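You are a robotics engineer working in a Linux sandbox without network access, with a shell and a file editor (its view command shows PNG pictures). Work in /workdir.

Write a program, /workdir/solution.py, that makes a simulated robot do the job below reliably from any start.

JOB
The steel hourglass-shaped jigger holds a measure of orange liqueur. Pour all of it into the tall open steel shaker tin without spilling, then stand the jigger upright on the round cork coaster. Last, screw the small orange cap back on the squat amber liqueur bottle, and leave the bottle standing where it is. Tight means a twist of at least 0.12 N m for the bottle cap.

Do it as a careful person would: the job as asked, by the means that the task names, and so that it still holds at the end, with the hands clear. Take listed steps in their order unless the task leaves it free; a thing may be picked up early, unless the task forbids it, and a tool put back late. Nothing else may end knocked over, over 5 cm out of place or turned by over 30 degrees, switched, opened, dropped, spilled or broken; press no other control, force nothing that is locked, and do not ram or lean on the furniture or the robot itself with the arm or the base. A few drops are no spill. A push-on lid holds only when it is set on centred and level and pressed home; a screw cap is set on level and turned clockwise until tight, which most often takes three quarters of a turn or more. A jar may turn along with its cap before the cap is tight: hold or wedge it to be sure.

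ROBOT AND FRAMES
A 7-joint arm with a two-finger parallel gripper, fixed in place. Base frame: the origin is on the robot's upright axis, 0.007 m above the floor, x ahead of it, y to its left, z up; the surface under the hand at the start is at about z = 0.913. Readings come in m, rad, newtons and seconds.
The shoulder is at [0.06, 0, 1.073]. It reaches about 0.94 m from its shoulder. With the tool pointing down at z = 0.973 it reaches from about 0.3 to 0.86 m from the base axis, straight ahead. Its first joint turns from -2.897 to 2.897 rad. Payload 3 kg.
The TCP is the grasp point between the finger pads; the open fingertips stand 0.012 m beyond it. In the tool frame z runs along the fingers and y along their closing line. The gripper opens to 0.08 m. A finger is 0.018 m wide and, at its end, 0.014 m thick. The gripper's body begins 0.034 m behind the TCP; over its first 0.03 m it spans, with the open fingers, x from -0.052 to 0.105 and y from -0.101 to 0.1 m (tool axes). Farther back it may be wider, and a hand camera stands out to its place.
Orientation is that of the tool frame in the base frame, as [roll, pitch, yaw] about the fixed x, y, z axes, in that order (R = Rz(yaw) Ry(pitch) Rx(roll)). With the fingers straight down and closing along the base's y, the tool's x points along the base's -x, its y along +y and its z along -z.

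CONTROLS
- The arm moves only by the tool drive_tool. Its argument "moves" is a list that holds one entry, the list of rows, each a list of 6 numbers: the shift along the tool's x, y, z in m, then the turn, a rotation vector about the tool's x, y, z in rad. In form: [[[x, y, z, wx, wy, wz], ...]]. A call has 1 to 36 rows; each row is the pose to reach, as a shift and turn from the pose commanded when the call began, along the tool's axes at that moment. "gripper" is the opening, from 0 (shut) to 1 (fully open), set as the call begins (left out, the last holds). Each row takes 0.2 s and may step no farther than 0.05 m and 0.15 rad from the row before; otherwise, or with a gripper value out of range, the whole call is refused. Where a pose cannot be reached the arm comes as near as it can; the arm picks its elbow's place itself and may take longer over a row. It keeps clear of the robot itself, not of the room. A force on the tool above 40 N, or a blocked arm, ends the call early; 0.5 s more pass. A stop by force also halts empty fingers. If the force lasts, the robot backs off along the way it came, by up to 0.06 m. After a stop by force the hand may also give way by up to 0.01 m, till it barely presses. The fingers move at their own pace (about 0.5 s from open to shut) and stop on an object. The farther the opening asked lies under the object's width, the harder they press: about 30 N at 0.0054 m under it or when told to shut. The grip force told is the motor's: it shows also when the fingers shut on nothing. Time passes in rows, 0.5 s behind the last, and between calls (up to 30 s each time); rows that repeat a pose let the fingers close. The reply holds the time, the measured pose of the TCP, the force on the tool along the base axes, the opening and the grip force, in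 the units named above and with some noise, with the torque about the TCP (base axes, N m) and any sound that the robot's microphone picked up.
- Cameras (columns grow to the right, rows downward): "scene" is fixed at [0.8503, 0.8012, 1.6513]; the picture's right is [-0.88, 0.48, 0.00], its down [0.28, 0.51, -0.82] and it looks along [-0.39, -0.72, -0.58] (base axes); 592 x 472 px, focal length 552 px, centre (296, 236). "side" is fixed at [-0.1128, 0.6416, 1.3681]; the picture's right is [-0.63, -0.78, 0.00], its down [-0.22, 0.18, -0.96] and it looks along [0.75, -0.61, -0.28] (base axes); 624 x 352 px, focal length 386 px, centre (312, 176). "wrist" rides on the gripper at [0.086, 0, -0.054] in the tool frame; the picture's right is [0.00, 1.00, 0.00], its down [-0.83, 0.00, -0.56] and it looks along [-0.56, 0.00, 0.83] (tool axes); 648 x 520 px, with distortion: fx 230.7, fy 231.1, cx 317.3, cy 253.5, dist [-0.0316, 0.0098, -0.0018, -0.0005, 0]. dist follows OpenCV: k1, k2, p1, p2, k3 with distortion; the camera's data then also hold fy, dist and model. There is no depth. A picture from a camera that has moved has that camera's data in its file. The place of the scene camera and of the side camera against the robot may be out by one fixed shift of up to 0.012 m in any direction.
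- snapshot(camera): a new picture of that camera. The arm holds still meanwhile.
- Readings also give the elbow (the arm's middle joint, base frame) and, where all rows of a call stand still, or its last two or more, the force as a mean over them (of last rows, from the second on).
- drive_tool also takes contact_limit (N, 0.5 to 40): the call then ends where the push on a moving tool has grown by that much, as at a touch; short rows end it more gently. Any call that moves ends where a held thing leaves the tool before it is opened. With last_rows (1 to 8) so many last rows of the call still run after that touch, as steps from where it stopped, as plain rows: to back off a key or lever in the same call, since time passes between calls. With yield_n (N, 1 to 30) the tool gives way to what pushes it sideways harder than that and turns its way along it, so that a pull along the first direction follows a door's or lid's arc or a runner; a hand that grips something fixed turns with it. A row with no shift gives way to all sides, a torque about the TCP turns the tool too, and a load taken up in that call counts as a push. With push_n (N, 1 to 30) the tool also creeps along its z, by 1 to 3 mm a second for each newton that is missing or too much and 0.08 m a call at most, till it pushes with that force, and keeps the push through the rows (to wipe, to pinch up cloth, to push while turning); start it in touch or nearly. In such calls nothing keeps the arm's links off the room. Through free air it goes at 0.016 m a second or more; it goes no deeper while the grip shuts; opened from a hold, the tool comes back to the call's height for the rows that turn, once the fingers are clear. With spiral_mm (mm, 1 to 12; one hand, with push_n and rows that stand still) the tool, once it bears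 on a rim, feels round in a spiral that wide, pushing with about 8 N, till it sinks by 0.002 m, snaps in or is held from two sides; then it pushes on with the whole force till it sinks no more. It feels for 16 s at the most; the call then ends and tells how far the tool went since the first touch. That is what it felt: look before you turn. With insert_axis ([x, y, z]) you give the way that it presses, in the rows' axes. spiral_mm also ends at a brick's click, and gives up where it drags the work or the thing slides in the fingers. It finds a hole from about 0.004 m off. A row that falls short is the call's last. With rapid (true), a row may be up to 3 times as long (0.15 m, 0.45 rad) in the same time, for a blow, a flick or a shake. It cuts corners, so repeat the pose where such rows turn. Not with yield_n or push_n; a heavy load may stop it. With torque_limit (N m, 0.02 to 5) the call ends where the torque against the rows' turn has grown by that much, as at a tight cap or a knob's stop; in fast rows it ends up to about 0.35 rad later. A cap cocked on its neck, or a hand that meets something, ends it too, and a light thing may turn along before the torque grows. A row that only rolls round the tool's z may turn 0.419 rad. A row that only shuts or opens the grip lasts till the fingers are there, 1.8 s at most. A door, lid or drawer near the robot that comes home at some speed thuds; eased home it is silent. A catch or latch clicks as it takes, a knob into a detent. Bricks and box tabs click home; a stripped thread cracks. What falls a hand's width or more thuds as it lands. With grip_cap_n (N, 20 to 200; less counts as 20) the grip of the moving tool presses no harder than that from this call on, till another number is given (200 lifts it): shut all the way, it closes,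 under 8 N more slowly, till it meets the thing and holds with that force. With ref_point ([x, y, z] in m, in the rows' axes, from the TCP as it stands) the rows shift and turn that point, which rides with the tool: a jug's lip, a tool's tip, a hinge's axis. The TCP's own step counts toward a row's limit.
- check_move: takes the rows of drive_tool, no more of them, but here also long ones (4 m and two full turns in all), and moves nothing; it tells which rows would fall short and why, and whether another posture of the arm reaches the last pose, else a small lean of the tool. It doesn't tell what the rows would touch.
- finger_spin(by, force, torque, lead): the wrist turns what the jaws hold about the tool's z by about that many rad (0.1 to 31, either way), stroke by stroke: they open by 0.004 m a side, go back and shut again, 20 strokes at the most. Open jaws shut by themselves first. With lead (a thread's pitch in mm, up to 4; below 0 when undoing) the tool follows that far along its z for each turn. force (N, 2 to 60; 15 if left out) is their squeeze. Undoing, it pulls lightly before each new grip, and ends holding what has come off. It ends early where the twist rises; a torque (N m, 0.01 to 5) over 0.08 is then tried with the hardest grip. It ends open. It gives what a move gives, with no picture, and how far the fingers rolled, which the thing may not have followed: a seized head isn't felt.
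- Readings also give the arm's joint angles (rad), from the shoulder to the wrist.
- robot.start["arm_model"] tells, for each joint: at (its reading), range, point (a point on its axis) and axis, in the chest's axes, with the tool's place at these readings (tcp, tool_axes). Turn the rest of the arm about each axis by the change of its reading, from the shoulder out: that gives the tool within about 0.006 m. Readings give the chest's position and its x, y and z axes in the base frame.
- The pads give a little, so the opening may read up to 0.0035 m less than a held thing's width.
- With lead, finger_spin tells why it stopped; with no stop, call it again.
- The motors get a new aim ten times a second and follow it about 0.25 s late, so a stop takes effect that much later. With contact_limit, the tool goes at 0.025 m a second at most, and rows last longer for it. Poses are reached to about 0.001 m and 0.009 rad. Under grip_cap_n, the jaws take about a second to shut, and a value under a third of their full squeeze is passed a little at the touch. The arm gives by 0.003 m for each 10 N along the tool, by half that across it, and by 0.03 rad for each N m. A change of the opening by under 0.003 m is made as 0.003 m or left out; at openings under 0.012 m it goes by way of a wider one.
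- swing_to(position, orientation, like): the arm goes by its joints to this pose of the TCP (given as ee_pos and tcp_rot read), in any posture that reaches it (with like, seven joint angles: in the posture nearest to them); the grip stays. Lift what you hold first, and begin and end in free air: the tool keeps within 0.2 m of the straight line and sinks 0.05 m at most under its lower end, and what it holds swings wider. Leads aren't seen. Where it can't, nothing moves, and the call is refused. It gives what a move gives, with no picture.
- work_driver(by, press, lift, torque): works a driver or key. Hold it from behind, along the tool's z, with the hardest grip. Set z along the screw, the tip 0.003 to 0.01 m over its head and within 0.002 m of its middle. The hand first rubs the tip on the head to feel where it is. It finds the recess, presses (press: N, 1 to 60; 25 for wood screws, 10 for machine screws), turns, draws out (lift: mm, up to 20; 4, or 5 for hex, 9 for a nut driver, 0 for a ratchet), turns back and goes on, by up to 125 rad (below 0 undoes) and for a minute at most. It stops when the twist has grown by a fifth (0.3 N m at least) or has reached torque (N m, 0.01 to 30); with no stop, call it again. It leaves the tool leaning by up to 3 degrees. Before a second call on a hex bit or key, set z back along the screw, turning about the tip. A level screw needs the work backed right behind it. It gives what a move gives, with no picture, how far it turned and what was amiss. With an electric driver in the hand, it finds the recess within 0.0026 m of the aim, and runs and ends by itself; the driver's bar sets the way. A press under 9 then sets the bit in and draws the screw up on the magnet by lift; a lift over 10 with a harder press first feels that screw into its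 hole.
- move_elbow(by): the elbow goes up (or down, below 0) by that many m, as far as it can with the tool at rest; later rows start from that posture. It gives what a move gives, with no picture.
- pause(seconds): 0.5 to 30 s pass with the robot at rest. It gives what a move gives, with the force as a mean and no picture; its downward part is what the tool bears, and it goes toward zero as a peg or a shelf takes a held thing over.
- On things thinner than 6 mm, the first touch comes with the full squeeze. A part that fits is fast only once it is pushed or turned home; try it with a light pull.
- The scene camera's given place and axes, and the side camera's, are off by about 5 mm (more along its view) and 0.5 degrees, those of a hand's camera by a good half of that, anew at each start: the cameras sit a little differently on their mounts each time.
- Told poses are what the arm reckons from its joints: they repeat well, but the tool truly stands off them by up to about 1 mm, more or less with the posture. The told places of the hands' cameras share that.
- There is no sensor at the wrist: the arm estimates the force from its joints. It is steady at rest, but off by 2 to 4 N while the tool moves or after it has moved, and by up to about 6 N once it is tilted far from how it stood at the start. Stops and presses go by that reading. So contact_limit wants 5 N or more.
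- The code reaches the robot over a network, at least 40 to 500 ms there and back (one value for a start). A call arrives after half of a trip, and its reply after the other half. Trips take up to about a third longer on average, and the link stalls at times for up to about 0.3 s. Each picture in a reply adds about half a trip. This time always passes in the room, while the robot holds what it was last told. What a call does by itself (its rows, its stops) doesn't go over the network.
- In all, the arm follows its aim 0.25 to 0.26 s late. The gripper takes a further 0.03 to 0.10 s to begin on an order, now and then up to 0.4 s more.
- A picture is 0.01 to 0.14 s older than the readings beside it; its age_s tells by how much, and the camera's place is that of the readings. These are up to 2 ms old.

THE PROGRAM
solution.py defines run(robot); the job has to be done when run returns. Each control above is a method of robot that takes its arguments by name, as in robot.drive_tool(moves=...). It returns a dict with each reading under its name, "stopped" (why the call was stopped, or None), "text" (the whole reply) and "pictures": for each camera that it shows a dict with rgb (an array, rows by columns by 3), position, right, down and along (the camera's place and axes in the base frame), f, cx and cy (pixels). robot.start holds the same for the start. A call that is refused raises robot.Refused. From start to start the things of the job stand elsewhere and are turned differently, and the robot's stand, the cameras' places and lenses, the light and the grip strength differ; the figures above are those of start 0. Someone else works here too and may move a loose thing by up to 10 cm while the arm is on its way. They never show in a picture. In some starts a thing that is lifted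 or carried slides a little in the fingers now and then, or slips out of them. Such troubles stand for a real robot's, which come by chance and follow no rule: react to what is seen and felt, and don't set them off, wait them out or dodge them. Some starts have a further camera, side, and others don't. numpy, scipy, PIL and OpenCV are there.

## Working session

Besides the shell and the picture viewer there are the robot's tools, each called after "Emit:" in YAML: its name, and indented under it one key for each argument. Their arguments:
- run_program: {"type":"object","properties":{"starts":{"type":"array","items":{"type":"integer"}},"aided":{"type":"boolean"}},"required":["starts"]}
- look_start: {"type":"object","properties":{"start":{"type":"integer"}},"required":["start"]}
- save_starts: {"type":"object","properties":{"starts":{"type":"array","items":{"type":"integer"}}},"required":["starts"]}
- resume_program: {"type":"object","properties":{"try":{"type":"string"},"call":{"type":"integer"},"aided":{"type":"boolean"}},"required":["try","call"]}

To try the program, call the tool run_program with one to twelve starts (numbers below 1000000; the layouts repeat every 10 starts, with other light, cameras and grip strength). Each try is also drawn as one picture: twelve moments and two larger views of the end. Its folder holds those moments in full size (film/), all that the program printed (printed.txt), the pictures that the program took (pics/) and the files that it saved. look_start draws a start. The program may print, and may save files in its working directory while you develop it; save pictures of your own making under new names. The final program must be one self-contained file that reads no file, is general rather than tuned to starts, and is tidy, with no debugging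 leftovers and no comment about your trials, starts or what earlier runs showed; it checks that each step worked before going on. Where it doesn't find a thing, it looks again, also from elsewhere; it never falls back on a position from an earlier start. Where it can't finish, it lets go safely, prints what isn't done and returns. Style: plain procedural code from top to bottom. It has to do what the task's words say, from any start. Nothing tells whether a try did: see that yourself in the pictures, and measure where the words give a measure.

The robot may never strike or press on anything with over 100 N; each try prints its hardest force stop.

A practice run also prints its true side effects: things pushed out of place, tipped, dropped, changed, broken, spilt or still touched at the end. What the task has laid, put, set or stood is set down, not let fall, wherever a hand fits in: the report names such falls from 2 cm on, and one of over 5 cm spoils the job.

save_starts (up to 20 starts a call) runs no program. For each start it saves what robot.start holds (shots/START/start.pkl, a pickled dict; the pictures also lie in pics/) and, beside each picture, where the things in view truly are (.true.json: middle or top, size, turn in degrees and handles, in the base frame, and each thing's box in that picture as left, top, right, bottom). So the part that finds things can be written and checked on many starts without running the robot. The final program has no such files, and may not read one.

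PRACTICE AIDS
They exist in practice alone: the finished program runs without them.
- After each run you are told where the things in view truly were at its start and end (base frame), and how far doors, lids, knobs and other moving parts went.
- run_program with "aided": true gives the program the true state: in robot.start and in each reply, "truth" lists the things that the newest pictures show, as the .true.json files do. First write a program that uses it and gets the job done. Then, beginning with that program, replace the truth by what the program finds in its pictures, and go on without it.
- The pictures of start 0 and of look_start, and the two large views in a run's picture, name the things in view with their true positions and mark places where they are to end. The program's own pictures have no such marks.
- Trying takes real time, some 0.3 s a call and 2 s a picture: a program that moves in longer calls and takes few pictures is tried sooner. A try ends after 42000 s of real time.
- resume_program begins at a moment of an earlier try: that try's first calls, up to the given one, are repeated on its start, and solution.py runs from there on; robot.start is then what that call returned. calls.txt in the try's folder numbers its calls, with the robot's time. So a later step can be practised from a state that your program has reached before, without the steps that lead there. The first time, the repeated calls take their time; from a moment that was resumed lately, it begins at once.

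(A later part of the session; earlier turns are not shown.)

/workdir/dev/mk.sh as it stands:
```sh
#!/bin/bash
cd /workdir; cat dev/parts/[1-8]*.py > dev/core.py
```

View /tmp/v.png

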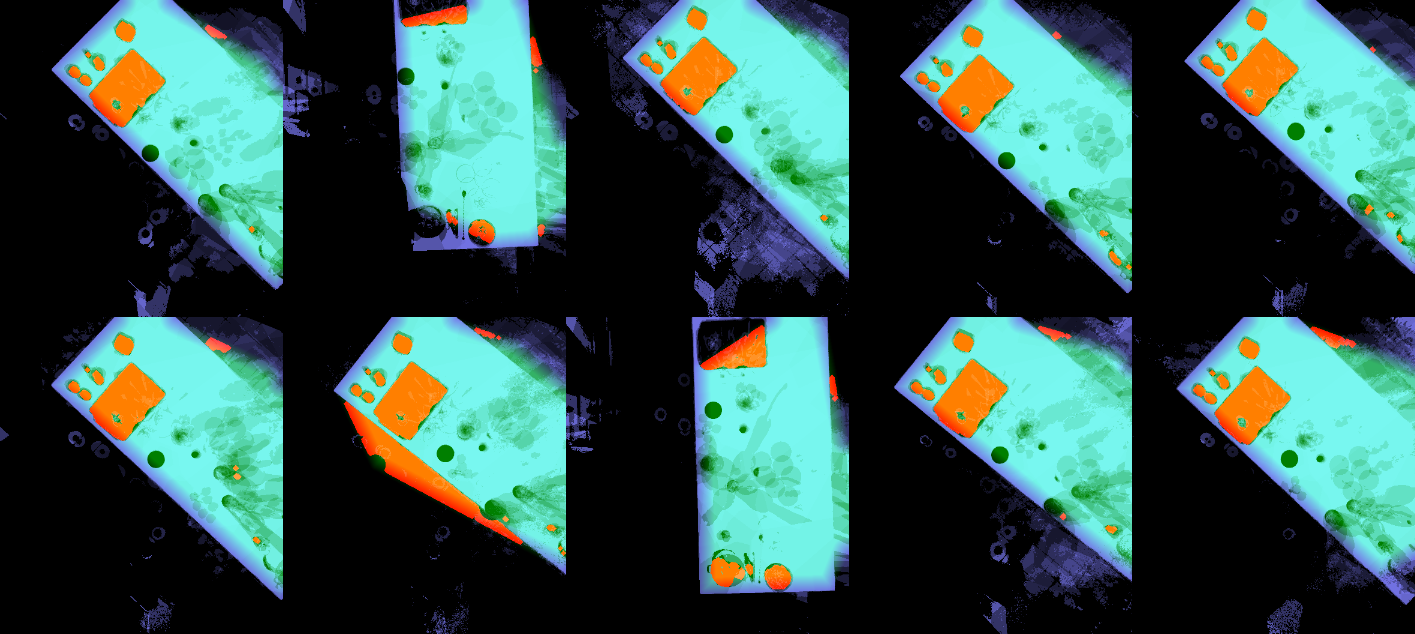

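```bash
cd /workdir; ls; ls dev dev/parts; wc -l dev/parts/* dev/wrap.py; cat dev/b.sh dev/ed.py dev/wrap.py; cat dev/parts/10_head* dev/parts/20_arm* dev/parts/30_move*
```

```text
dev
pics
runs
shots
solution.py
start0
dev:
b.sh
cal.py
calib.py
calls.py
core.py
data.py
e1.py
e2.py
e3.py
e4.py
e5.py
e6.py
e7.py
ed.py
fing.py
jobs.pkl
lay.py
lib0.py
m.py
mk.sh
mkjobs.py
old
ov.py
ov_scene_0.png
ov_scene_12.png
ov_scene_16.png
ov_scene_4.png
ov_scene_8.png
ov_side_0.png
ov_side_12.png
ov_side_16.png
ov_side_4.png
ov_side_8.png
ov_wrist_0.png
ov_wrist_12.png
ov_wrist_16.png
ov_wrist_4.png
ov_wrist_8.png
ovl.py
parts
t1.py
t2.py
t3.py
t4.py
t5.py
t6.py
t_col.py
t_dbg.py
t_find.py
t_fing.py
t_hold.py
t_lip.py
t_plan.py
t_prof.py
t_z.py
v_at.py
v_hold.py
why.sh
wrap.py
z.png
z.py
z2.png

dev/parts:
10_head.py
20_arm.py
30_move.py
40_see.py
50_find.py
60_plan.py
70_look.py
80_job.py
85_run.py
   30 dev/parts/10_head.py
  237 dev/parts/20_arm.py
   87 dev/parts/30_move.py
  134 dev/parts/40_see.py
  292 dev/parts/50_find.py
  323 dev/parts/60_plan.py
  193 dev/parts/70_look.py
  208 dev/parts/80_job.py
   54 dev/parts/85_run.py
   41 dev/wrap.py
 1599 total
#!/bin/bash
cd /workdir; dev/mk.sh; cat dev/core.py dev/wrap.py "$@" > solution.py; python3 -m pyflakes solution.py 2>/dev/null | head; python3 -c "import solution"
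import glob
def rep(a,b,count=1):
    hits=[f for f in sorted(glob.glob('/workdir/dev/parts/*.py')) if a in open(f).read()]
    n=sum(open(f).read().count(a) for f in hits)
    assert n==count or count==0 and n>0,(n,a)
    for f in hits:
        s=open(f).read(); open(f,'w').write(s.replace(a,b))
def fn(name,new):
    import re
    for f in sorted(glob.glob('/workdir/dev/parts/*.py')):
        s=open(f).read(); m=re.search(r'^def '+name+r'\(.*?(?=\n\n\n|\n?\Z)',s,re.S|re.M)
        if m:
            open(f,'w').write(s[:m.start()]+new.strip('\n')+s[m.end():] if new.strip() else s[:m.start()-3]+s[m.end():]); return
    raise KeyError(name)


# ================================================================ development logging
import pickle, time, traceback
np.set_printoptions(precision=4, suppress=True, linewidth=200)
LOG, NOTES, TRUE = [], [], {}
TRUE_NAMES={'jigger':'jigger','shaker tin':'tin','coaster':'coaster','orange liqueur bottle':'bottle','mezcal bottle':'mezcal','bottle cap':'cap','shaker strainer top':'strainer'}
def note(job, *a):
    NOTES.append((len(LOG), a))
    with open('notes.txt','a') as f: print(len(LOG)-1, f"t={job['now']['time_s']:.0f}", *[fmt(x) for x in a], true_of(a), file=f)
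def fmt(x):
    if isinstance(x,(float,np.floating)): return f'{x:.4f}'.rstrip('0') if abs(x)<0.1 else f'{x:.2f}'
    if isinstance(x,(tuple,list)): return '('+' '.join(fmt(y) for y in x)+')'
    return str(x)
def true_of(a):
    if a[0]=='cap' and 'cap' in TRUE: return f"TRUE {TRUE['cap']['centre']} {TRUE['bottle']['yaw']} rel {(TRUE['cap']['yaw']-TRUE['bottle']['yaw'])%360} tilt {TRUE['cap']['tilt']}"
    if len(a)>1 and isinstance(a[1],str) and a[1] in TRUE and a[0] in('watch','shift','hold'): t=TRUE[a[1]]; return f"TRUE {t.get('centre',t.get('top'))} {t.get('tilt')}"
    return ''
class Logged:
    def __init__(s, robot): s.robot=robot; s.start=robot.start; s.Refused=robot.Refused; LOG.append(('start',{},robot.start,None)); s.job=None
    def __getattr__(s, name):
        def call(**k):
            try: r=getattr(s.robot,name)(**k)
            except s.Refused as e:
                LOG.append((name,k,{'refused':str(e)},None)); note(s.job,'REFUSED',name,str(e)[:150]); raise
            st=None
            if name=='snapshot' and s.job: st=pickle.loads(pickle.dumps({a:b for a,b in s.job.items() if a not in('robot','tables','picture','bare','edge','clutter')})); st.update({a:s.job[a] for a in('bare','edge','clutter') if a in s.job})
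            for t in r.get('truth',[]) if name=='snapshot' else []:
                if t['name'] in TRUE_NAMES: TRUE[TRUE_NAMES[t['name']]]=t
            LOG.append((name,k,r,st))
            if r.get('stopped'): note(s.job,'STOPPED',r['stopped'])
            return r
        return call
def new_job(robot):
    return {"robot": robot, "now": robot.start, "arm": read_arm(robot.start) if 'arm_model' in robot.start else None, "things": {}, "counter": 0.92, "hold": None, "full": True, "mapped": False, "fallen": {}, "strokes": 0, "dice": np.random.default_rng(0), "clutter": np.ones((1, 1)),
           "tables": {kind: distance_table(outline) for kind, outline in OUTLINE.items()}}
def run(robot):
    robot=Logged(robot); job=robot.job=new_job(robot)
    try: main(job)
    except Exception: print(traceback.format_exc()[-600:])
    pickle.dump((LOG,NOTES),open('log.pkl','wb'))
"""Pour the jigger into the shaker tin, stand it on the coaster, and cap the liqueur bottle.

Every thing on the counter is a solid of revolution of known outline. The hand camera finds
them, paths are checked against them with a model of the arm, and each step is looked at or
felt before the next one begins. A thing's place is the middle of its foot, in the base frame.
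"""
import cv2
import numpy as np
from scipy import ndimage
from scipy.optimize import least_squares
from scipy.spatial.transform import Rotation

UP = np.array([0.0, 0.0, 1.0])
CELL = 0.0035  # the room is mapped on a level grid of this pitch
GRID = np.dstack(np.meshgrid(np.arange(-0.45, 1.2, CELL), np.arange(-0.7, 1.15, CELL), 0.0))

# Outlines as (height, radius), from the foot up.
OUTLINE = {
    "jigger": [(0, 0.021), (0.0775, 0.0075), (0.1217, 0.0224)],
    "tin": [(0, 0.0303), (0.07, 0.0385), (0.115, 0.0418), (0.14, 0.043), (0.166, 0.0435)],
    "coaster": [(0, 0.05), (0.006, 0.05)],
    "cap": [(0, 0.015), (0.0234, 0.015)],
    "bottle": [(0, 0.046), (0.115, 0.048), (0.135, 0.046), (0.15, 0.042), (0.16, 0.036), (0.17, 0.023),
               (0.177, 0.0143), (0.193, 0.0143), (0.194, 0.0125), (0.218, 0.0125)],
    "mezcal": [(0, 0.037), (0.21, 0.038), (0.235, 0.034), (0.25, 0.025), (0.265, 0.015), (0.355, 0.016),
               (0.415, 0.028)],
    "strainer": [(0, 0.0465), (0.043, 0.044), (0.056, 0.028), (0.097, 0.029)],
    "martini": [(0, 0.036), (0.005, 0.036), (0.012, 0.01), (0.088, 0.01), (0.165, 0.055)],
    "pint": [(0, 0.03), (0.15, 0.0425)],
}

# The hand as balls (x, y, z, radius) in the tool frame: body, camera, box and wrist.
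HAND_BALLS = np.array(
    [(0, y, -0.054, 0.022) for y in np.linspace(-0.081, 0.081, 11)]
    + [(0, y, -0.078, 0.028) for y in np.linspace(-0.077, 0.077, 7)]
    + [(0, y, -0.103, 0.034) for y in np.linspace(-0.073, 0.073, 5)]
    + [(x, y, -0.044, 0.012) for x in (-0.008, 0.008) for y in (-0.091, 0.091)]
    + [(0.095, 0, -0.067, 0.023), (0.058, 0, -0.086, 0.014), (-0.033, 0, -0.062, 0.031)]
    + [(0, 0, -0.135, 0.052), (0, 0, -0.18, 0.055), (0, 0, -0.235, 0.058), (0, -0.065, -0.125, 0.034)])
FINGER_BALLS = np.array([(0, 0.007, 0.003, 0.011), (0, 0.012, -0.011, 0.012), (0, 0.016, -0.026, 0.014)])
# The forearm as balls (along it from the wrist, along the wrist's hinge, radius).
FOREARM_BALLS = np.array([(0, 0, 0.058), (0, 0.075, 0.06), (-0.07, 0.085, 0.042), (-0.13, 0.07, 0.042),
                          (-0.19, 0.025, 0.06), (-0.25, 0, 0.062), (-0.31, 0, 0.064)])
MAST = (-0.174, 0.175, 0.03)  # x, y and radius of the mast on the robot's stand
CRUISE = 0.5                  # at this height over the counter the hand is above everything
STRETCHED = 0.467             # the elbow's angle in the stretched arm
CLUTTER = 0.07                # height allowed for the small things that have no outline here
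FAR = 0.08                    # gaps wider than this all count as wide


# ---------------------------------------------------------------- geometry

def turn(vector):
    return Rotation.from_rotvec(np.reshape(vector, (-1, 3))).as_matrix().reshape(np.shape(vector)[:-1] + (3, 3))


def turn_vector(rot):
    return Rotation.from_matrix(np.reshape(rot, (-1, 3, 3))).as_rotvec().reshape(np.shape(rot)[:-2] + (3,))


def yaw(angle):
    return turn(np.multiply.outer(angle, UP))


def inverse(rot):
    return np.swapaxes(rot, -1, -2)


def apply(rot, vector):
    return np.einsum("...ij,...j->...i", rot, vector)


def norm(vector):
    return np.linalg.norm(vector, axis=-1)


def unit(vector):
    return vector / (norm(vector)[..., None] + 1e-12)


def angle_between(rot0, rot1):
    return norm(turn_vector(inverse(rot0) @ rot1))


def level(azimuth):
    return np.stack([np.cos(azimuth), np.sin(azimuth), np.zeros_like(azimuth)], -1)


def hand(azimuth, pitch, roll=0.0):
    """Tool axes for fingers that point along azimuth, pitch below level; with roll 0 the camera is on top."""
    tip = turn(np.multiply.outer(np.add(pitch, np.pi / 2), [0, 1.0, 0]))
    return yaw(azimuth) @ tip @ yaw(np.add(roll, np.pi))


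def frame_along(axis):
    """Axes whose z is the given one."""
    side = unit(np.cross(axis, [0.6, 0.7, 0.3]))
    return np.stack([side, np.cross(axis, side), axis], 1)


def choices(*values):
    """All combinations of the given values, as one flat array for each."""
    return [a.ravel() for a in np.meshgrid(*values, indexing="ij")]


def kind_of(name):
    return name.split()[0]


def height_of(name):
    return OUTLINE[kind_of(name)][-1][0]


def axis_of(job, name):
    return job["fallen"].get(name, UP)


def bearing(job, point):
    offset = np.asarray(point) - job["arm"]["points"][0]
    return np.arctan2(offset[..., 1], offset[..., 0])


def on_map(layer, points):
    cells = np.clip((points[..., :2] - GRID[0, 0, :2]) / CELL + 0.5, 0, np.array(layer.shape[::-1]) - 1).astype(np.int32)
    return layer[cells[..., 1], cells[..., 0]]


def apart(pos0, rot0, pos1, rot1):
    """Distance between poses, with a turn counted as the way that the hand's corners go."""
    cosine = (np.einsum("...ij,...ij", rot0, rot1) - 1) / 2
    return np.hypot(norm(pos1 - pos0), 0.2 * np.arccos(np.clip(cosine, -1, 1)))


def between(pos0, rot0, pos1, rot1, count):
    """count poses on the straight way from one pose (left out) to another, along a new last pose axis."""
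    share = (1 - np.cos(np.pi * np.arange(1, count + 1)[:, None] / count)) / 2
    pos = pos0[..., None, :] + share * (pos1 - pos0)[..., None, :]
    rot = rot0[..., None, :, :] @ turn(share * turn_vector(inverse(rot0) @ rot1)[..., None, :])
    shape = np.broadcast_shapes(pos.shape[:-1], rot.shape[:-2])
    return np.broadcast_to(pos, shape + (3,)), np.broadcast_to(rot, shape + (3, 3))


# ---------------------------------------------------------------- model of the arm

def read_arm(start):
    model = start["arm_model"]
    chest, frame = np.array(start["chest position"]), np.array(start["chest axes"])
    axes = unit(np.array(model["axis"]) @ frame)
    return {"at": np.array(model["at"]), "range": np.array(model["range"]).T, "axes": axes,
            "cross": np.cross(np.eye(3), axes[:, None]), "points": np.array(model["point"]) @ frame + chest,
            "tcp": np.array(model["tcp"]) @ frame + chest,
            "rot": turn(turn_vector((np.array(model["tool_axes"]) @ frame).T))}


def forward(arm, joints):
    """Tool pose, and a point and the axis of each joint, for any array of postures."""
    rot, shift, points, axes = np.eye(3), np.zeros(joints.shape[:-1] + (3,)), [], []
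    for j in range(7):
        points.append(rot @ arm["points"][j] + shift)
        angle, cross = (joints[..., j] - arm["at"][j])[..., None, None], arm["cross"][j]
        rot = rot @ (np.eye(3) + np.sin(angle) * cross + (1 - np.cos(angle)) * (cross @ cross))
        axes.append(rot @ arm["axes"][j])
        shift = points[-1] - rot @ arm["points"][j]
    return rot @ arm["tcp"] + shift, rot @ arm["rot"], np.stack(points, -2), np.stack(axes, -2)


def reach(arm, joints, pos, rot, rounds):
    """Nearest postures for the given poses, and their slack to the joint limits (below 0: out of reach)."""
    for i in range(rounds + 1):
        tcp, axes_now, points, axes = forward(arm, joints)
        off = rot @ inverse(axes_now)
        sine = (off - inverse(off))[..., [2, 0, 1], [1, 2, 0]]
        angle = np.arctan2(norm(sine), np.einsum("...ii", off) - 1)
        miss = np.concatenate([pos - tcp, 0.3 * angle[..., None] * unit(sine)], -1)
        if i == rounds:
            break
        jac = np.concatenate([np.cross(axes, tcp[..., None, :] - points), 0.3 * axes], -1)
        step = (jac @ np.linalg.solve(inverse(jac) @ jac + 2e-5 * np.eye(6), miss[..., None]))[..., 0]
        joints = np.clip(joints + step / np.maximum(1, np.abs(step).max(-1, keepdims=True) / 0.25), *arm["range"])
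    slack = np.minimum(joints - arm["range"][0], arm["range"][1] - joints).min(-1)
    slack = np.minimum(slack, 0.043 + 0.7 * np.maximum(0, joints[..., 3] - STRETCHED) ** 2)
    return joints, np.where(norm(miss) < 0.002, slack, -1.0)


def follow(arm, joints, pos, rot):
    """Postures along paths (candidates by poses), as the arm takes them, and each path's least slack."""
    joints = np.broadcast_to(joints, (len(pos), 7))
    postures, least = [], np.full(len(pos), np.inf)
    for i in range(pos.shape[1]):
        joints, slack = reach(arm, joints, pos[:, i], rot[:, i], 3)
        postures.append(joints)
        least = np.minimum(least, slack)
    return np.stack(postures, 1), least


def postures_for(job, pos, rot, lean=0.0, wrist=0.0):
    """Postures for the given poses, the elbow leaning sideways by about lean, the forearm rolled by about wrist."""
    toward = bearing(job, pos - 0.2 * rot[..., 2])
    joints = np.zeros(np.shape(toward) + (7,)) + [0, 0.4, 0, 1.7, 0, 0.7, 0]
    joints[..., 0], joints[..., 2], joints[..., 4] = toward - 0.85 * lean, lean, wrist
    twist = inverse(forward(job["arm"], joints)[1]) @ rot
    angle = np.arctan2(twist[..., 1, 0] - twist[..., 0, 1], twist[..., 0, 0] + twist[..., 1, 1])
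    middle = job["arm"]["range"][:, 6].mean()
    joints[..., 6] = (angle - middle + np.pi) % (2 * np.pi) - np.pi + middle
    return reach(job["arm"], joints, pos, rot, 22)


def distance_table(outline):
    """Distance to a solid of revolution, by millimetres of height and of radius."""
    heights, radii = np.array(outline).T
    z, r = np.mgrid[-160:600, 0:240] / 1000
    inside = r <= np.interp(z, heights, radii, -1, -1)
    return (ndimage.distance_transform_edt(~inside) - ndimage.distance_transform_edt(inside)) / 1000


def gap_to(job, name, centres, radii):
    """Least gap between a thing and a set of balls, for any array of such sets."""
    table, place = job["tables"][kind_of(name)], job["things"][name]
    if name in job["fallen"]:
        centres = place + (centres - place) @ frame_along(job["fallen"][name])
    x, y, z = (np.subtract(centres[..., i], place[i], dtype=np.float32) for i in range(3))
    row = np.clip(z * 1000 + 160.5, 0, table.shape[0] - 1).astype(np.int32)
    column = np.minimum(np.sqrt(x * x + y * y) * 1000 + 0.5, table.shape[1] - 1).astype(np.int32)
    return (table.take(row * table.shape[1] + column) - radii).min(-1)


def hand_balls(pos, rot, opening, load=None):
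    finger = FINGER_BALLS + [0, opening / 2, 0, 0]
    balls = np.vstack([HAND_BALLS, finger, finger * [1, -1, 1, 1]] + ([] if load is None else [load]))
    return pos[..., None, :] + balls[:, :3] @ inverse(rot), balls[:, 3]


def clearance(job, joints, opening, load=None, target=None):
    """Least gap between the arm, with the balls of its load, and the room, for any array of postures.

    The fingers and the load may touch the counter and the target.
    """
    pos, rot, points, axes = forward(job["arm"], joints)
    centres, radii = hand_balls(pos, rot, opening, load)
    forearm = points[..., 5:6, :] + FOREARM_BALLS[:, :2] @ axes[..., 4:6, :]
    elbow = points[..., 3:4, :] + np.array([[-0.055], [0.055]]) * axes[..., 3:4, :]
    centres = np.concatenate([elbow, forearm, centres], -2)
    radii = np.concatenate([[0.07, 0.07], FOREARM_BALLS[:, 2], radii])
    body = 2 + len(FOREARM_BALLS) + len(HAND_BALLS)
    gap = (centres[..., :body, 2] - radii[:body]).min(-1) - job["counter"] + 0.008
    gap = np.minimum(gap, (norm(centres[..., :2] - MAST[:2]) - radii).min(-1) - MAST[2])
    clutter = np.hypot(on_map(job["clutter"], centres), np.maximum(0, centres[..., 2] - job["counter"] - CLUTTER))
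    gap = np.minimum(gap, np.maximum(0.005, (clutter - radii).min(-1)))
    for name in job["things"]:
        count = body if name == target else len(radii)
        gap = np.minimum(gap, gap_to(job, name, centres[..., :count, :], radii[:count]))
    return np.minimum(gap, FAR)


def strain(slack, gap):
    """Cost of coming near the joint limits or near the room; infinite where it cannot be."""
    cost = 2 * np.maximum(0, 1 - slack / 0.3) ** 2 + 3 * np.maximum(0, 1 - slack / 0.15) ** 2
    cost = cost + 6 * np.maximum(0, 1 - gap / 0.03) ** 2 + 3 * (FAR - gap)
    return np.where((slack > 0.05) & (gap > 0.003), cost, np.inf)


def path_cost(job, joints, pos, rot, opening, load=None, target=None):
    """Strain along each of the paths, and the postures at their ends."""
    postures, slack = follow(job["arm"], joints, pos, rot)
    gap = np.zeros(len(pos))
    gap[slack > 0] = clearance(job, postures[slack > 0], opening, load, target).min(1)
    return strain(slack, gap), postures[:, -1]


# ---------------------------------------------------------------- moving

def tool(job):
    return np.array(job["now"]["ee_pos"]), Rotation.from_euler("xyz", job["now"]["tcp_rot"]).as_matrix()


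def joints_now(job):
    return np.array(job["now"]["joint angles"])


def send(job, pos, rot, **options):
    """Drive through base-frame poses, one a row. Tells whether the tool got to the last one unhindered."""
    pos0, rot0 = tool(job)
    rows = np.hstack([(pos - pos0) @ rot0, turn_vector(rot0.T @ rot)])
    job["now"] = job["robot"].drive_tool(moves=[rows.tolist()], **options)
    pos1, rot1 = tool(job)
    return not job["now"]["stopped"] and norm(pos1 - pos[-1]) < 0.01 and angle_between(rot1, rot[-1]) < 0.08


def glide(job, pos, rot, speed=0.2, spin=0.65, **options):
    """Go straight to a pose, easing in and out. Tells whether it got there unhindered."""
    while True:
        pos0, rot0 = tool(job)
        twist = turn_vector(rot0.T @ rot)
        rows = max(norm(pos - pos0) / speed, norm(twist) / spin) / 0.2 * np.pi / 2
        parts = int(rows / 34) + 1
        count = int(rows / parts) + 2
        share = (1 - np.cos(np.pi * np.minimum(np.arange(1, count + 2) / count, 1)))[:, None] / 2 / parts
        if not send(job, pos0 + share * (pos - pos0), rot0 @ turn(share * twist), **options):
            return False
        if parts == 1:
            return True


def set_jaws(job, opening, rows=4, **options):
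    job["now"] = job["robot"].drive_tool(moves=[[[0.0] * 6] * rows], gripper=opening / 0.08, **options)


def travel(job, pos, rot):
    """Glide to a pose, more gently with something in the hand."""
    pace = {"speed": 0.13, "spin": 0.5} if job["hold"] else {}
    if apart(*tool(job), pos, rot) > 0.003 and not glide(job, pos, rot, **pace):
        raise RuntimeError((job["now"]["stopped"] or "the arm fell short of its aim").split(";")[0])


def strayed(job, posture):
    """Whether the arm has put its elbow or its wrist clearly elsewhere than in the posture."""
    elbows = forward(job["arm"], np.array([joints_now(job), posture]))[2][:, 3]
    return norm(elbows[0] - elbows[1]) > 0.05 or np.abs(joints_now(job) - posture)[3:].max() > 0.25


def swing(job, joints):
    """Change to another posture at cruising height, in short swings that stay over everything."""
    arm, start = job["arm"], joints_now(job)
    count = int(np.max(np.abs(joints - start) * [1, 1, 1, 1, 1, 1, 0.5]) / 0.7) + 1
    way = np.linspace(start, joints, count + 1)
    pos, rot = forward(arm, way)[:2]
    for extra in (0.0, 0.05, 0.1, 0.15):
        pos[1:-1, 2] = np.maximum(pos[1:-1, 2], job["counter"] + CRUISE + extra)
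        stretch = norm(pos - 0.21 * rot[..., 2] - arm["points"][1])[1:-1, None]
        pos[1:-1] -= 1.5 * np.maximum(0, stretch - 0.7) * level(bearing(job, pos[1:-1]))
        way = reach(arm, way, pos, rot, 10)[0]
        gaps = clearance(job, np.linspace(way[:-1], way[1:], 12, axis=1).reshape(-1, 7), job["now"]["opening"])
        if gaps.min() >= 0.8 * min(gaps[0], gaps[-1], 0.04):
            break
    else:
        raise RuntimeError("there is no clear way across")
    for posture in way[1:]:
        pos, rot = forward(arm, posture)[:2]
        try:
            job["now"] = job["robot"].swing_to(position=pos.tolist(), like=posture.tolist(),
                                               orientation=Rotation.from_matrix(rot).as_euler("xyz").tolist())
        except job["robot"].Refused:
            travel(job, pos, rot)


def touch_down(job, pos, rot):
    """Go down slowly toward pos till something bears the hand. Tells whether it does."""
    for _ in range(6):
        height = tool(job)[0][2]
        if glide(job, pos, rot, speed=0.012, contact_limit=6):
            return False
        if height - tool(job)[0][2] < 0.0008:
            break
    return True
```

```bash
cd /workdir; cat dev/parts/40_see* dev/parts/50_find*
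```

```text
# ---------------------------------------------------------------- pictures

# Where the hand camera is meant to sit in the tool frame, and its right, down and along as columns.
MOUNT = np.array([0.08745, 0.0, -0.0533])
MOUNT_AXES = np.array([[0, -0.82693, -0.5623], [1, 0, 0], [0, -0.5623, 0.82693]])
# Straight edges of an open finger and of the hand's body, from end to end, in mm of the tool frame.
FINGER_EDGES = np.array([
    [(7.15, 41.50, 10.09), (7.22, 48.50, 10.17)], [(8.94, 48.91, -4.84), (8.91, 48.80, 7.16)],
    [(7.12, 47.72, -6.15), (-6.88, 47.69, -6.17)], [(-8.62, 41.00, -5.85), (-8.67, 46.50, -5.96)],
    [(8.91, 53.78, -4.84), (8.87, 53.65, 6.66)], [(9.03, 56.01, -7.83), (10.46, 63.99, -21.95)],
    [(-8.86, 48.20, -7.82), (-10.00, 54.67, -18.69)], [(-8.70, 39.86, -4.97), (-8.70, 39.81, -0.77)],
    [(10.54, 64.58, -24.04), (10.49, 64.56, -32.24)], [(15.99, 3.00, -35.09), (16.00, 60.00, -35.05)]]) / 1000


def project(view, points):
    """Pixels of base-frame points; those behind or far beside the camera land outside the picture."""
    local = (points - view["pos"]) @ view["rot"]
    depth = np.maximum(local[..., 2], 0.3 * norm(local[..., :2]) + 1e-9)
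    x, y = local[..., 0] / depth, local[..., 1] / depth
    k1, k2, p1, p2, k3 = view["dist"]
    r = x * x + y * y
    gain = 1 + r * (k1 + r * (k2 + r * k3))
    bent = np.stack([x * gain + 2 * p1 * x * y + p2 * (r + 2 * x * x),
                     y * gain + 2 * p2 * x * y + p1 * (r + 2 * y * y)], -1)
    return bent * view["focal"] + view["centre"]


def sample(image, pixels):
    flat = pixels.reshape(-1, 2).astype(np.float32)
    grid = np.pad(flat, ((0, 256 - len(flat) % 256), (0, 0))).reshape(-1, 256, 2)
    values = cv2.remap(image, grid, None, cv2.INTER_LINEAR)
    return values.reshape((-1,) + image.shape[2:])[:len(flat)].reshape(pixels.shape[:-1] + image.shape[2:])


def edge_tensor(rgb, blur):
    """Colour gradients as (strength, then the two parts that tell their doubled direction)."""
    smooth = np.sqrt(cv2.GaussianBlur(rgb, (0, 0), blur) + 0.02)
    gx, gy = (cv2.Scharr(smooth, -1, *order, scale=np.hypot(blur, 1) / 32) for order in ((1, 0), (0, 1)))
    return np.dstack([(gx * gx + gy * gy).mean(2), (gx * gx - gy * gy).mean(2), (2 * gx * gy).mean(2)])


def edge_field(tensor):
    """Direction of the edges, of length near 1 on any clear edge."""
    return tensor[..., 1:] / (tensor[..., :1] + 0.012 ** 2)


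def line_field(rgb, blur):
    """Direction of the thin dark lines, in the form of an edge field."""
    smooth = cv2.GaussianBlur(np.sqrt(rgb.mean(2)), (0, 0), blur)
    xx, xy, yy = (cv2.Sobel(smooth, -1, *order, scale=blur ** 2 / 4) for order in ((2, 0), (1, 1), (0, 2)))
    field = np.dstack([xx - yy, 2 * xy])
    return field / (norm(field)[..., None] + 0.003)


def make_view(picture):
    rgb = np.asarray(picture["rgb"], np.float32) / 255
    axes = turn(turn_vector(np.array([picture["right"], picture["down"], picture["along"]]).T))
    view = {"rgb": rgb, "told": (np.array(picture["position"]), axes), "pos": np.array(picture["position"]), "rot": axes,
            "focal": np.array([picture["f"], picture.get("fy", picture["f"])]),
            "centre": np.array([picture["cx"], picture["cy"]]), "dist": picture.get("dist", np.zeros(5)),
            "tensor": edge_tensor(rgb, 0.7), "open": np.ones(rgb.shape[:2], np.float32)}
    view["field"] = edge_field(edge_tensor(rgb, 1.0))
    return view


def remount(view, pos, rot, error):
    return dict(view, pos=pos + rot @ error[:3], rot=rot @ turn(error[3:]))


def normals_of(view, points, tangents):
    along = unit(project(view, points + 0.0005 * tangents) - project(view, points))
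    return along[..., ::-1] * [1, -1]


def doubled(normals):
    return np.stack([normals[..., 0] ** 2 - normals[..., 1] ** 2, 2 * normals[..., 0] * normals[..., 1]], -1)


def edge_support(view, points, tangents, shifts):
    """For each shift of the points: how well edges run along them, summed, and how many are in view."""
    pixels = project(view, points + shifts[:, None])
    seen = sample(view["open"], pixels)
    agree = (sample(view["field"], pixels) * doubled(normals_of(view, points, tangents))).sum(-1)
    return (agree * seen).sum(1), seen.sum(1)


def nearest_edges(view, points, tangents, span):
    """The edge that runs along each point within span pixels: its pixel, its normal and its weight."""
    pixels, normals = project(view, points), normals_of(view, points, tangents)
    offsets = np.arange(-span - 1, span + 1.01, 0.25)
    tensor = sample(view["tensor"], pixels[:, None] + offsets[:, None] * normals[:, None])
    power = np.maximum(0, (tensor[..., 1:] * doubled(normals)[:, None]).sum(-1))
    power = np.sqrt(ndimage.gaussian_filter1d(power, 1.6, axis=1, mode="nearest"))
    before, at, after = power[:, :-2], power[:, 1:-1], power[:, 2:]
    merit = (at > before) * (at >= after) * at ** 2 / (at ** 2 + 0.025 ** 2)
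    pick = np.arange(len(points)), np.argmax(merit * np.exp(-0.5 * (offsets[1:-1] / span) ** 2), 1)
    fraction = (before - after)[pick] / np.minimum((before - 2 * at + after)[pick], -1e-9) / 2
    found = pixels + (offsets[1:-1][pick[1]] + 0.25 * np.clip(fraction, -1, 1))[:, None] * normals
    return found, normals, merit[pick] * (sample(view["open"], found) > 0.99)


def fit_edges(model, guess, spread, spans=(3, 2, 1.5)):
    """Parameters near guess at which model(parameters), a list of (view, points, tangents), lies on edges."""
    values = guess
    for span in spans:
        targets = [nearest_edges(*part, span) for part in model(values)]

        def misfit(trial):
            parts = []
            for (view, points, _), (found, normals, weight) in zip(model(trial), targets):
                miss = ((project(view, points) - found) * normals).sum(1) / (0.35 * span)
                parts.append(np.sign(miss) * np.sqrt(weight * np.log1p(miss ** 2)))
            return np.concatenate(parts + [(trial - guess) / spread])

        values = least_squares(misfit, values, x_scale=0.001, xtol=1e-6, ftol=1e-4, max_nfev=15).x
    return values


def finger_edges():
    ends = np.vstack([FINGER_EDGES, FINGER_EDGES * [1, -1, 1]])
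    points = np.linspace(ends[:, 0], ends[:, 1], 7, axis=1).reshape(-1, 3)
    return points, np.repeat(unit(ends[:, 1] - ends[:, 0]), 7, 0)


def mount_error(views):
    """How the hand camera sits off its told place (shift, then turn), from the open fingers in its pictures."""
    points, tangents = finger_edges()
    shifts = np.stack(choices(np.arange(-11, 12), np.arange(-11, 12), np.arange(-15, 16)), 1) / 1000
    support = sum(edge_support(remount(view, MOUNT, MOUNT_AXES, np.zeros(6)), points[::2], tangents[::2],
                               -shifts @ MOUNT_AXES.T)[0] for view in views)
    return fit_edges(lambda error: [(remount(view, MOUNT, MOUNT_AXES, error), points, tangents) for view in views],
                     np.r_[shifts[np.argmax(support)], 0, 0, 0], np.repeat([0.01, 0.003], 3) / np.sqrt(len(views)))


# ---------------------------------------------------------------- finding things

# Colours as least and greatest log(red / green), log(green / blue) and log(red), each against the counter's.
COLOURS = {
    "orange": [(0.28, 0.42, -0.9), (9, 9, 9)],
    "cork": [(0.08, 0.13, -0.8), (0.32, 0.55, 9)],
    "amber": [(0.11, 0.02, -9), (9, 9, -0.35)],
    "red": [(0.33, -9, -9), (9, 0.35, -0.2)],
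    "olive": [(-9, 0.22, -9), (0.22, 9, -0.4)],
    "dark": [(-9, -9, -9), (0.08, 0.1, -0.95)],
    "black": [(-9, -9, -9), (0.25, 9, -0.8)],
    "steel": [(-9, -9, -1.3), (-0.03, -0.02, 9)],
}
# What each thing shows: heights of its ring edges, and patches of colour as (colour, height, radius, facing).
# A patch is a disc that faces up (1) or down (-1), or a band round the wall (0).
RINGS = {"jigger": [0.1217, 0], "tin": [0.166], "coaster": [0.006], "cap": [0.0234, 0], "bottle": [0.218, 0],
         "mezcal": [0.35, 0], "strainer": [0.097, 0], "martini": [0.165, 0.003], "pint": [0.15]}
PATCHES = {"jigger": [("steel", 0.12, 0.012, 1)], "tin": [("dark", 0.166, 0.03, 1)],
           "coaster": [("cork", 0.006, 0.035, 1)], "strainer": [("steel", 0.05, 0.032, 1)],
           "cap": [("orange", 0.02, 0.008, 1), ("orange", 0.012, 0.014, 0), ("black", 0, 0.008, -1)],
           "bottle": [("amber", 0.135, 0.03, 1), ("amber", 0.19, 0.006, 1)],
           "mezcal": [("red", 0.32, 0.007, 1), ("olive", 0.235, 0.018, 1)], "martini": [], "pint": []}
# How well a thing's edges and its colours must match for it to count as seen.
LEAST_LIKENESS = {"jigger": (0.24, 0.5), "tin": (0.35, 0.4), "coaster": (0.4, 0.55), "cap": (0.3, 0.6),
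                  "bottle": (0.25, 0.35), "mezcal": (0.3, 0.3), "strainer": (0.28, 0), "martini": (0.25, 0),
                  "pint": (0.35, 0)}


def counter_colour(views):
    pixels = np.vstack([view["rgb"][::3, ::3][view["open"][::3, ::3] > 0] for view in views])
    light = pixels.mean(1)
    return np.median(pixels[light > np.percentile(light, 75)], 0)


def colour_match(job, rgb, colour):
    red, green, blue = np.moveaxis(np.log(rgb / job["colour"] + 0.04), -1, 0)
    tint = np.stack([red - green, green - blue, red], -1)
    least, greatest = COLOURS[colour]
    return np.clip(np.minimum(tint - least, greatest - tint).min(-1) / 0.05 + 0.5, 0, 1)


def hand_view(job, view, opening, hold=None):
    """A view of the hand camera, put in its true place, with the hand and its load masked out."""
    own = remount(view, MOUNT, MOUNT_AXES, job["mount"])
    mask = np.ones(view["open"].shape, np.uint8)
    pad = np.stack(choices([-0.009, 0.009], [0, 0.0145], [-0.007, 0.0115]), 1)
    shank = np.vstack([pad[::2] + [0, 0.001, 0], np.stack(choices([-0.011, 0.011], [0.008, 0.026], [-0.021, -0.036]), 1)])
    blocks = [(block + [0, opening / 2, 0]) * [1, side, 1] for block in (pad, shank) for side in (-1, 1)]
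    if hold:
        rings = [z * UP + r * level(np.arange(24) * np.pi / 12) for z, r in OUTLINE[hold["name"]]]
        blocks += [hold["foot"] + np.vstack(pair) @ frame_along(hold["axis"]).T for pair in zip(rings, rings[1:])]
    for block in blocks:
        cv2.fillConvexPoly(mask, cv2.convexHull(project(own, block).round().astype(np.int32)), 0)
    mask[int(project(own, FINGER_EDGES[-1, 1] * [[1, 1, 1], [1, -1, 1]])[:, 1].min()) - 2:] = 0
    mask = cv2.erode(mask, np.ones((7, 7), np.uint8), borderValue=0)
    return dict(remount(view, *view["told"], job["mount"]), open=mask.astype(np.float32))


def hidden(kind, points, eye):
    """Which points, given like the eye from the foot of a thing, lie behind that thing."""
    steps = np.geomspace(0.004, 0.45, 45)[:, None]
    ray = points[:, None] + np.minimum(steps, norm(eye - points)[:, None, None]) * unit(eye - points)[:, None]
    heights, radii = np.array(OUTLINE[kind]).T
    return (norm(ray[..., :2]) < np.interp(ray[..., 2] - 0.0003, heights, radii, 0, 0) - 0.0007).any(1)


def contour(kind, eye):
    """Points and directions of the edges that a thing shows to the eye, all given from its foot."""
    heights, radii = np.array(OUTLINE[kind]).T
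    z = np.tile(np.linspace(0.002, max(RINGS[kind]) - 0.002, int(6 * heights[-1] / radii.max()) + 1), 2)
    r = np.interp(z, heights, radii)
    slope = (np.interp(z + 1e-4, heights, radii) - r) / 1e-4
    cosine = (r + slope * (eye[2] - z)) / (norm(eye[:2]) + 1e-9)
    outward = level(np.arctan2(eye[1], eye[0]) + np.repeat([-1, 1], len(z) // 2) * np.arccos(np.clip(cosine, -1, 1)))
    flank = r[:, None] * outward + np.outer(z, UP)
    shown = np.abs(cosine) < 0.98
    points, tangents = [flank[shown]], [unit(np.cross(outward - np.outer(slope, UP), flank - eye))[shown]]
    outward = level(np.linspace(0, 2 * np.pi, 60, endpoint=False))
    for height in RINGS[kind]:
        points.append(np.interp(height, heights, radii) * outward + height * UP)
        tangents.append(np.cross(UP, outward))
    points, tangents = np.vstack(points), np.vstack(tangents)
    shown = ~hidden(kind, points, eye)
    return points[shown], tangents[shown]


def posed_contour(kind, foot, axis, eye):
    """The same for a thing with any foot and axis."""
    frame = frame_along(axis)
    points, tangents = contour(kind, (eye - foot) @ frame)
    return points @ frame.T + foot, tangents @ frame.T


def in_sight(job, name, points, eye):
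    """Which base-frame points no other known thing hides from the eye."""
    shown = np.ones(len(points), bool)
    for other, place in job["things"].items():
        if other != name and other not in job["fallen"]:
            shown &= ~hidden(kind_of(other), points - place, eye - place)
    return shown


def contours(job, name, place, views):
    """For each view, the edges of a thing at place that nothing else hides: (view, points, directions)."""
    parts = []
    for view in views:
        points, tangents = posed_contour(kind_of(name), place, axis_of(job, name), view["pos"])
        shown = in_sight(job, name, points, view["pos"])
        parts.append((view, points[shown], tangents[shown]))
    return parts


def likeness(job, name, place, views):
    """How well the views show a thing at place: its edges (up to 1), its colours (up to 1), edge points seen."""
    agree, seen = np.sum([edge_support(*part, np.zeros((1, 3))) for part in contours(job, name, place, views)], 0)[:, 0]
    axis, match, count = axis_of(job, name), 0.0, 0.0
    outward = level(2.4 * np.arange(24)) @ frame_along(axis).T
    for colour, height, radius, facing in PATCHES[kind_of(name)]:
        points = place + height * axis + radius * np.sqrt(np.linspace(0.1 if facing else 1, 1, 24))[:, None] * outward
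        for view in views:
            pixels = project(view, points)
            weight = np.maximum(0, (unit(view["pos"] - points) * (facing * axis if facing else outward)).sum(1))
            weight *= sample(view["open"], pixels) * in_sight(job, name, points, view["pos"])
            match, count = match + weight @ colour_match(job, sample(view["rgb"], pixels), colour), count + weight.sum()
    return agree / (seen + 5), (match + 0.5) / (count + 1), seen


def is_like(name, edges, colours):
    return edges > LEAST_LIKENESS[kind_of(name)][0] and colours > LEAST_LIKENESS[kind_of(name)][1]


def rough_place(job, name, place, views, scope):
    """Of places within scope, the one at which most edges run along a thing's outline."""
    shifts = np.stack(choices(np.linspace(-scope, scope, 21), np.linspace(-scope, scope, 21), [0.0]), 1)
    agree, seen = np.sum([edge_support(*part, shifts) for part in contours(job, name, place, views)], 0)
    return place + shifts[np.argmax(agree / (seen + 20) - norm(shifts))]


def refine(job, name, place, views, scope, leeway=0.0003):
    """The place within about scope at which a thing's edges fit the views; its height may give by leeway."""
    place = rough_place(job, name, place, views, scope)
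    parts = contours(job, name, place, views)
    return place + fit_edges(lambda shift: [(view, points + shift, tangents) for view, points, tangents in parts],
                             np.zeros(3), np.array([0.003, 0.003, leeway]))


def flattened(job, view, height):
    """A view laid onto the grid at a height over the counter, and where it shows that grid."""
    pixels = project(view, GRID + (job["counter"] + height) * UP)
    return sample(view["rgb"], pixels), sample(view["open"], pixels)


def evidence(job, kind, views):
    """For each place of the grid, how much its top ring and its colours speak for a thing standing there."""
    heights, radii = np.array(OUTLINE[kind]).T
    rows, columns = np.mgrid[-22:23, -22:23] * CELL
    away, direction = np.hypot(rows, columns), doubled(unit(np.dstack([columns, rows])))
    total, discs = 0, [patch[:3] for patch in PATCHES[kind] if patch[3] > 0]
    for colour, height, radius in [(None, RINGS[kind][0], np.interp(RINGS[kind][0], heights, radii))] + discs:
        kernel = 1.0 * (away <= radius) if colour else np.exp(-0.5 * ((away - radius) / 0.002) ** 2)
        kernel /= kernel.sum()
        votes, seen = 0, 0
        for view in views:
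            flat, mask = flattened(job, view, height)
            vote = colour_match(job, flat, colour)[..., None] if colour else edge_field(edge_tensor(flat, 0.6))
            votes, seen = votes + vote * mask[..., None], seen + mask
        kernels = [kernel] if colour else [kernel * direction[..., 0], kernel * direction[..., 1]]
        votes = sum(cv2.filter2D(votes[..., i], -1, k) for i, k in enumerate(kernels))
        total = total + (0.4 if colour == "steel" else 1) * votes / (cv2.filter2D(seen, -1, kernel) + 1.5)
    return total


def peaks(job, name, votes, count=5):
    """The places on the counter with most votes for a thing, apart from each other and from the known things."""
    grid, radius, places = GRID + job["counter"] * UP, OUTLINE[kind_of(name)][0][1], []
    for other, place in job["things"].items():
        if other not in (name, "coaster"):
            votes[norm(grid - place) < OUTLINE[kind_of(other)][0][1] + radius - 0.005] = 0
    for _ in range(count):
        places.append(grid[np.unravel_index(np.argmax(votes), votes.shape)])
        votes[norm(grid - places[-1]) < radius + 0.005] = 0
    return places


def merit_of(edges, colours):
    return edges * min(1, 0.3 + 1.4 * colours)


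def find(job, name, views, leeway=0.0003):
    """Enter the place of a thing, if the views show it standing on the counter."""
    places = peaks(job, name, evidence(job, kind_of(name), views))
    places = [refine(job, name, place, views, 0.012, leeway) for place in places]
    found = [likeness(job, name, place, views)[:2] + (place,) for place in places]
    note(job, "find", name, found[:3])
    found = [entry for entry in found if is_like(name, *entry[:2])]
    if found:
        job["things"][name] = max(found, key=lambda entry: merit_of(*entry[:2]))[2]


def resting_pose(job, name, spot, views, scope):
    """How a thing that has fallen rests within scope of a spot: merit, foot and axis."""
    half, radius, trials = height_of(name) / 2, OUTLINE[name][0][1] + 0.0007, []
    axes = [UP, -UP, *level(np.arange(24) * np.pi / 12)] if name == "cap" else level(np.arange(48) * np.pi / 24)
    for axis in axes:
        trial = dict(job, fallen={name: axis})
        foot = np.r_[spot[:2], job["counter"] + (half if axis[2] else radius)] - half * axis
        foot = rough_place(trial, name, foot, views, scope)
        edges, colours, _ = likeness(trial, name, foot, views)
        trials.append((edges * colours if name == "cap" else edges, foot, axis))
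    note(job, "rest", name, sorted(trials, key=lambda trial: -trial[0])[:3])
    return max(trials, key=lambda trial: trial[0])


def enter_pose(job, name, foot, axis, views):
    """Fit the place and the heading of a fallen thing to the views, and enter them."""
    half = height_of(name) / 2
    middle, parts = foot + half * axis, contours(dict(job, fallen={name: axis}), name, foot, views)

    def model(change):
        rot = yaw(change[3])
        return [(view, middle + change[:3] + (points - middle) @ rot.T, tangents @ rot.T) for view, points, tangents in parts]

    change = fit_edges(model, np.zeros(4), np.array([0.003, 0.003, 0.001, 0.1]))
    job["fallen"][name] = yaw(change[3]) @ axis
    job["things"][name] = middle + change[:3] - half * job["fallen"][name]
    if axis[2] > 0.5:
        del job["fallen"][name]


def find_fallen(job, name, views):
    """Enter the pose of the cap or the jigger, if the views show it lying about."""
    if name == "cap":
        votes = evidence(job, name, views)
    else:
        votes = ndimage.gaussian_filter((job["bare"] - bare_counter(job, views)) * (job["edge"] > 0), 0.025 / CELL)
    poses = [resting_pose(job, name, spot, views, 0.01 + height_of(name) / 5) for spot in peaks(job, name, votes)]
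    merit, foot, axis = max(poses, key=lambda pose: pose[0])
    if merit > 0.25:
        enter_pose(job, name, foot, axis, views)


def near_things(job, margin):
    return np.any([norm(GRID[..., :2] - place[:2]) < OUTLINE[kind_of(name)][0][1] + margin
                   for name, place in job["things"].items()], 0)


def bare_counter(job, views):
    """For each place of the grid, the share of the views that show the bare counter there."""
    near, bare, seen = near_things(job, 0.1), 0, 0
    for view in views:
        flat, mask = flattened(job, view, 0)
        mask = mask > 0.99
        if np.sum(near & mask) > 2000:
            red, green, blue = np.moveaxis(np.log(flat / np.median(flat[near & mask], 0) + 0.04), -1, 0)
            bare, seen = bare + mask * (abs(red - green) < 0.07) * (abs(green - blue) < 0.11) * (red > -0.42), seen + mask
    return bare / (seen + 0.5)


def map_counter(job, views):
    """Enter for each place of the grid how far it lies within the counter's edge, and how far from small things."""
    job["bare"] = bare_counter(job, views)
    pieces = ndimage.label(ndimage.binary_opening(job["bare"] > 0.45, iterations=5))[0]
    largest = pieces == np.argmax(np.bincount(pieces.ravel(), minlength=2)[1:]) + 1
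    corners = cv2.convexHull(cv2.findNonZero((largest | near_things(job, 0)).astype(np.uint8)))
    job["edge"] = CELL * ndimage.distance_transform_edt(cv2.fillConvexPoly(np.zeros(pieces.shape, np.uint8), corners, 1))
    clutter = (job["edge"] > 0.02) & (job["bare"] < 0.35) & ~near_things(job, 0.03)
    job["clutter"] = CELL * ndimage.distance_transform_edt(~ndimage.binary_opening(clutter, iterations=4))


def fit_together(job, views):
    """Fit the camera's mount, the counter's height and the things' places at once to views with open fingers."""
    names = [name for name in ("coaster", "tin", "bottle", "mezcal", "jigger") if name in job["things"]]
    parts = [contours(job, name, job["things"][name], views) for name in names]
    fingers, whole = finger_edges(), [dict(view, open=np.ones_like(view["open"])) for view in views]
    merged = [(view, np.vstack([part[i][1] for part in parts]), np.vstack([part[i][2] for part in parts]),
               np.repeat(np.arange(len(names)), [len(part[i][1]) for part in parts])) for i, view in enumerate(views)]

    def shifts(values):
        return np.c_[values[7:].reshape(-1, 2), values[6] - np.array([job["things"][name][2] for name in names])]

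    def model(values):
        return ([(remount(view, MOUNT, MOUNT_AXES, values[:6]), *fingers) for view in whole]
                + [(remount(view, *view["told"], values[:6]), points + shifts(values)[owner], tangents)
                   for view, points, tangents, owner in merged])

    guess = np.r_[job["mount"], job["counter"], np.zeros(2 * len(names))]
    values = fit_edges(model, guess, np.r_[np.repeat([0.003, 0.001], 3), np.full(len(guess) - 6, 0.01)])
    job["mount"], job["counter"] = values[:6], values[6]
    for name, shift in zip(names, shifts(values)):
        job["things"][name] = job["things"][name] + shift
```

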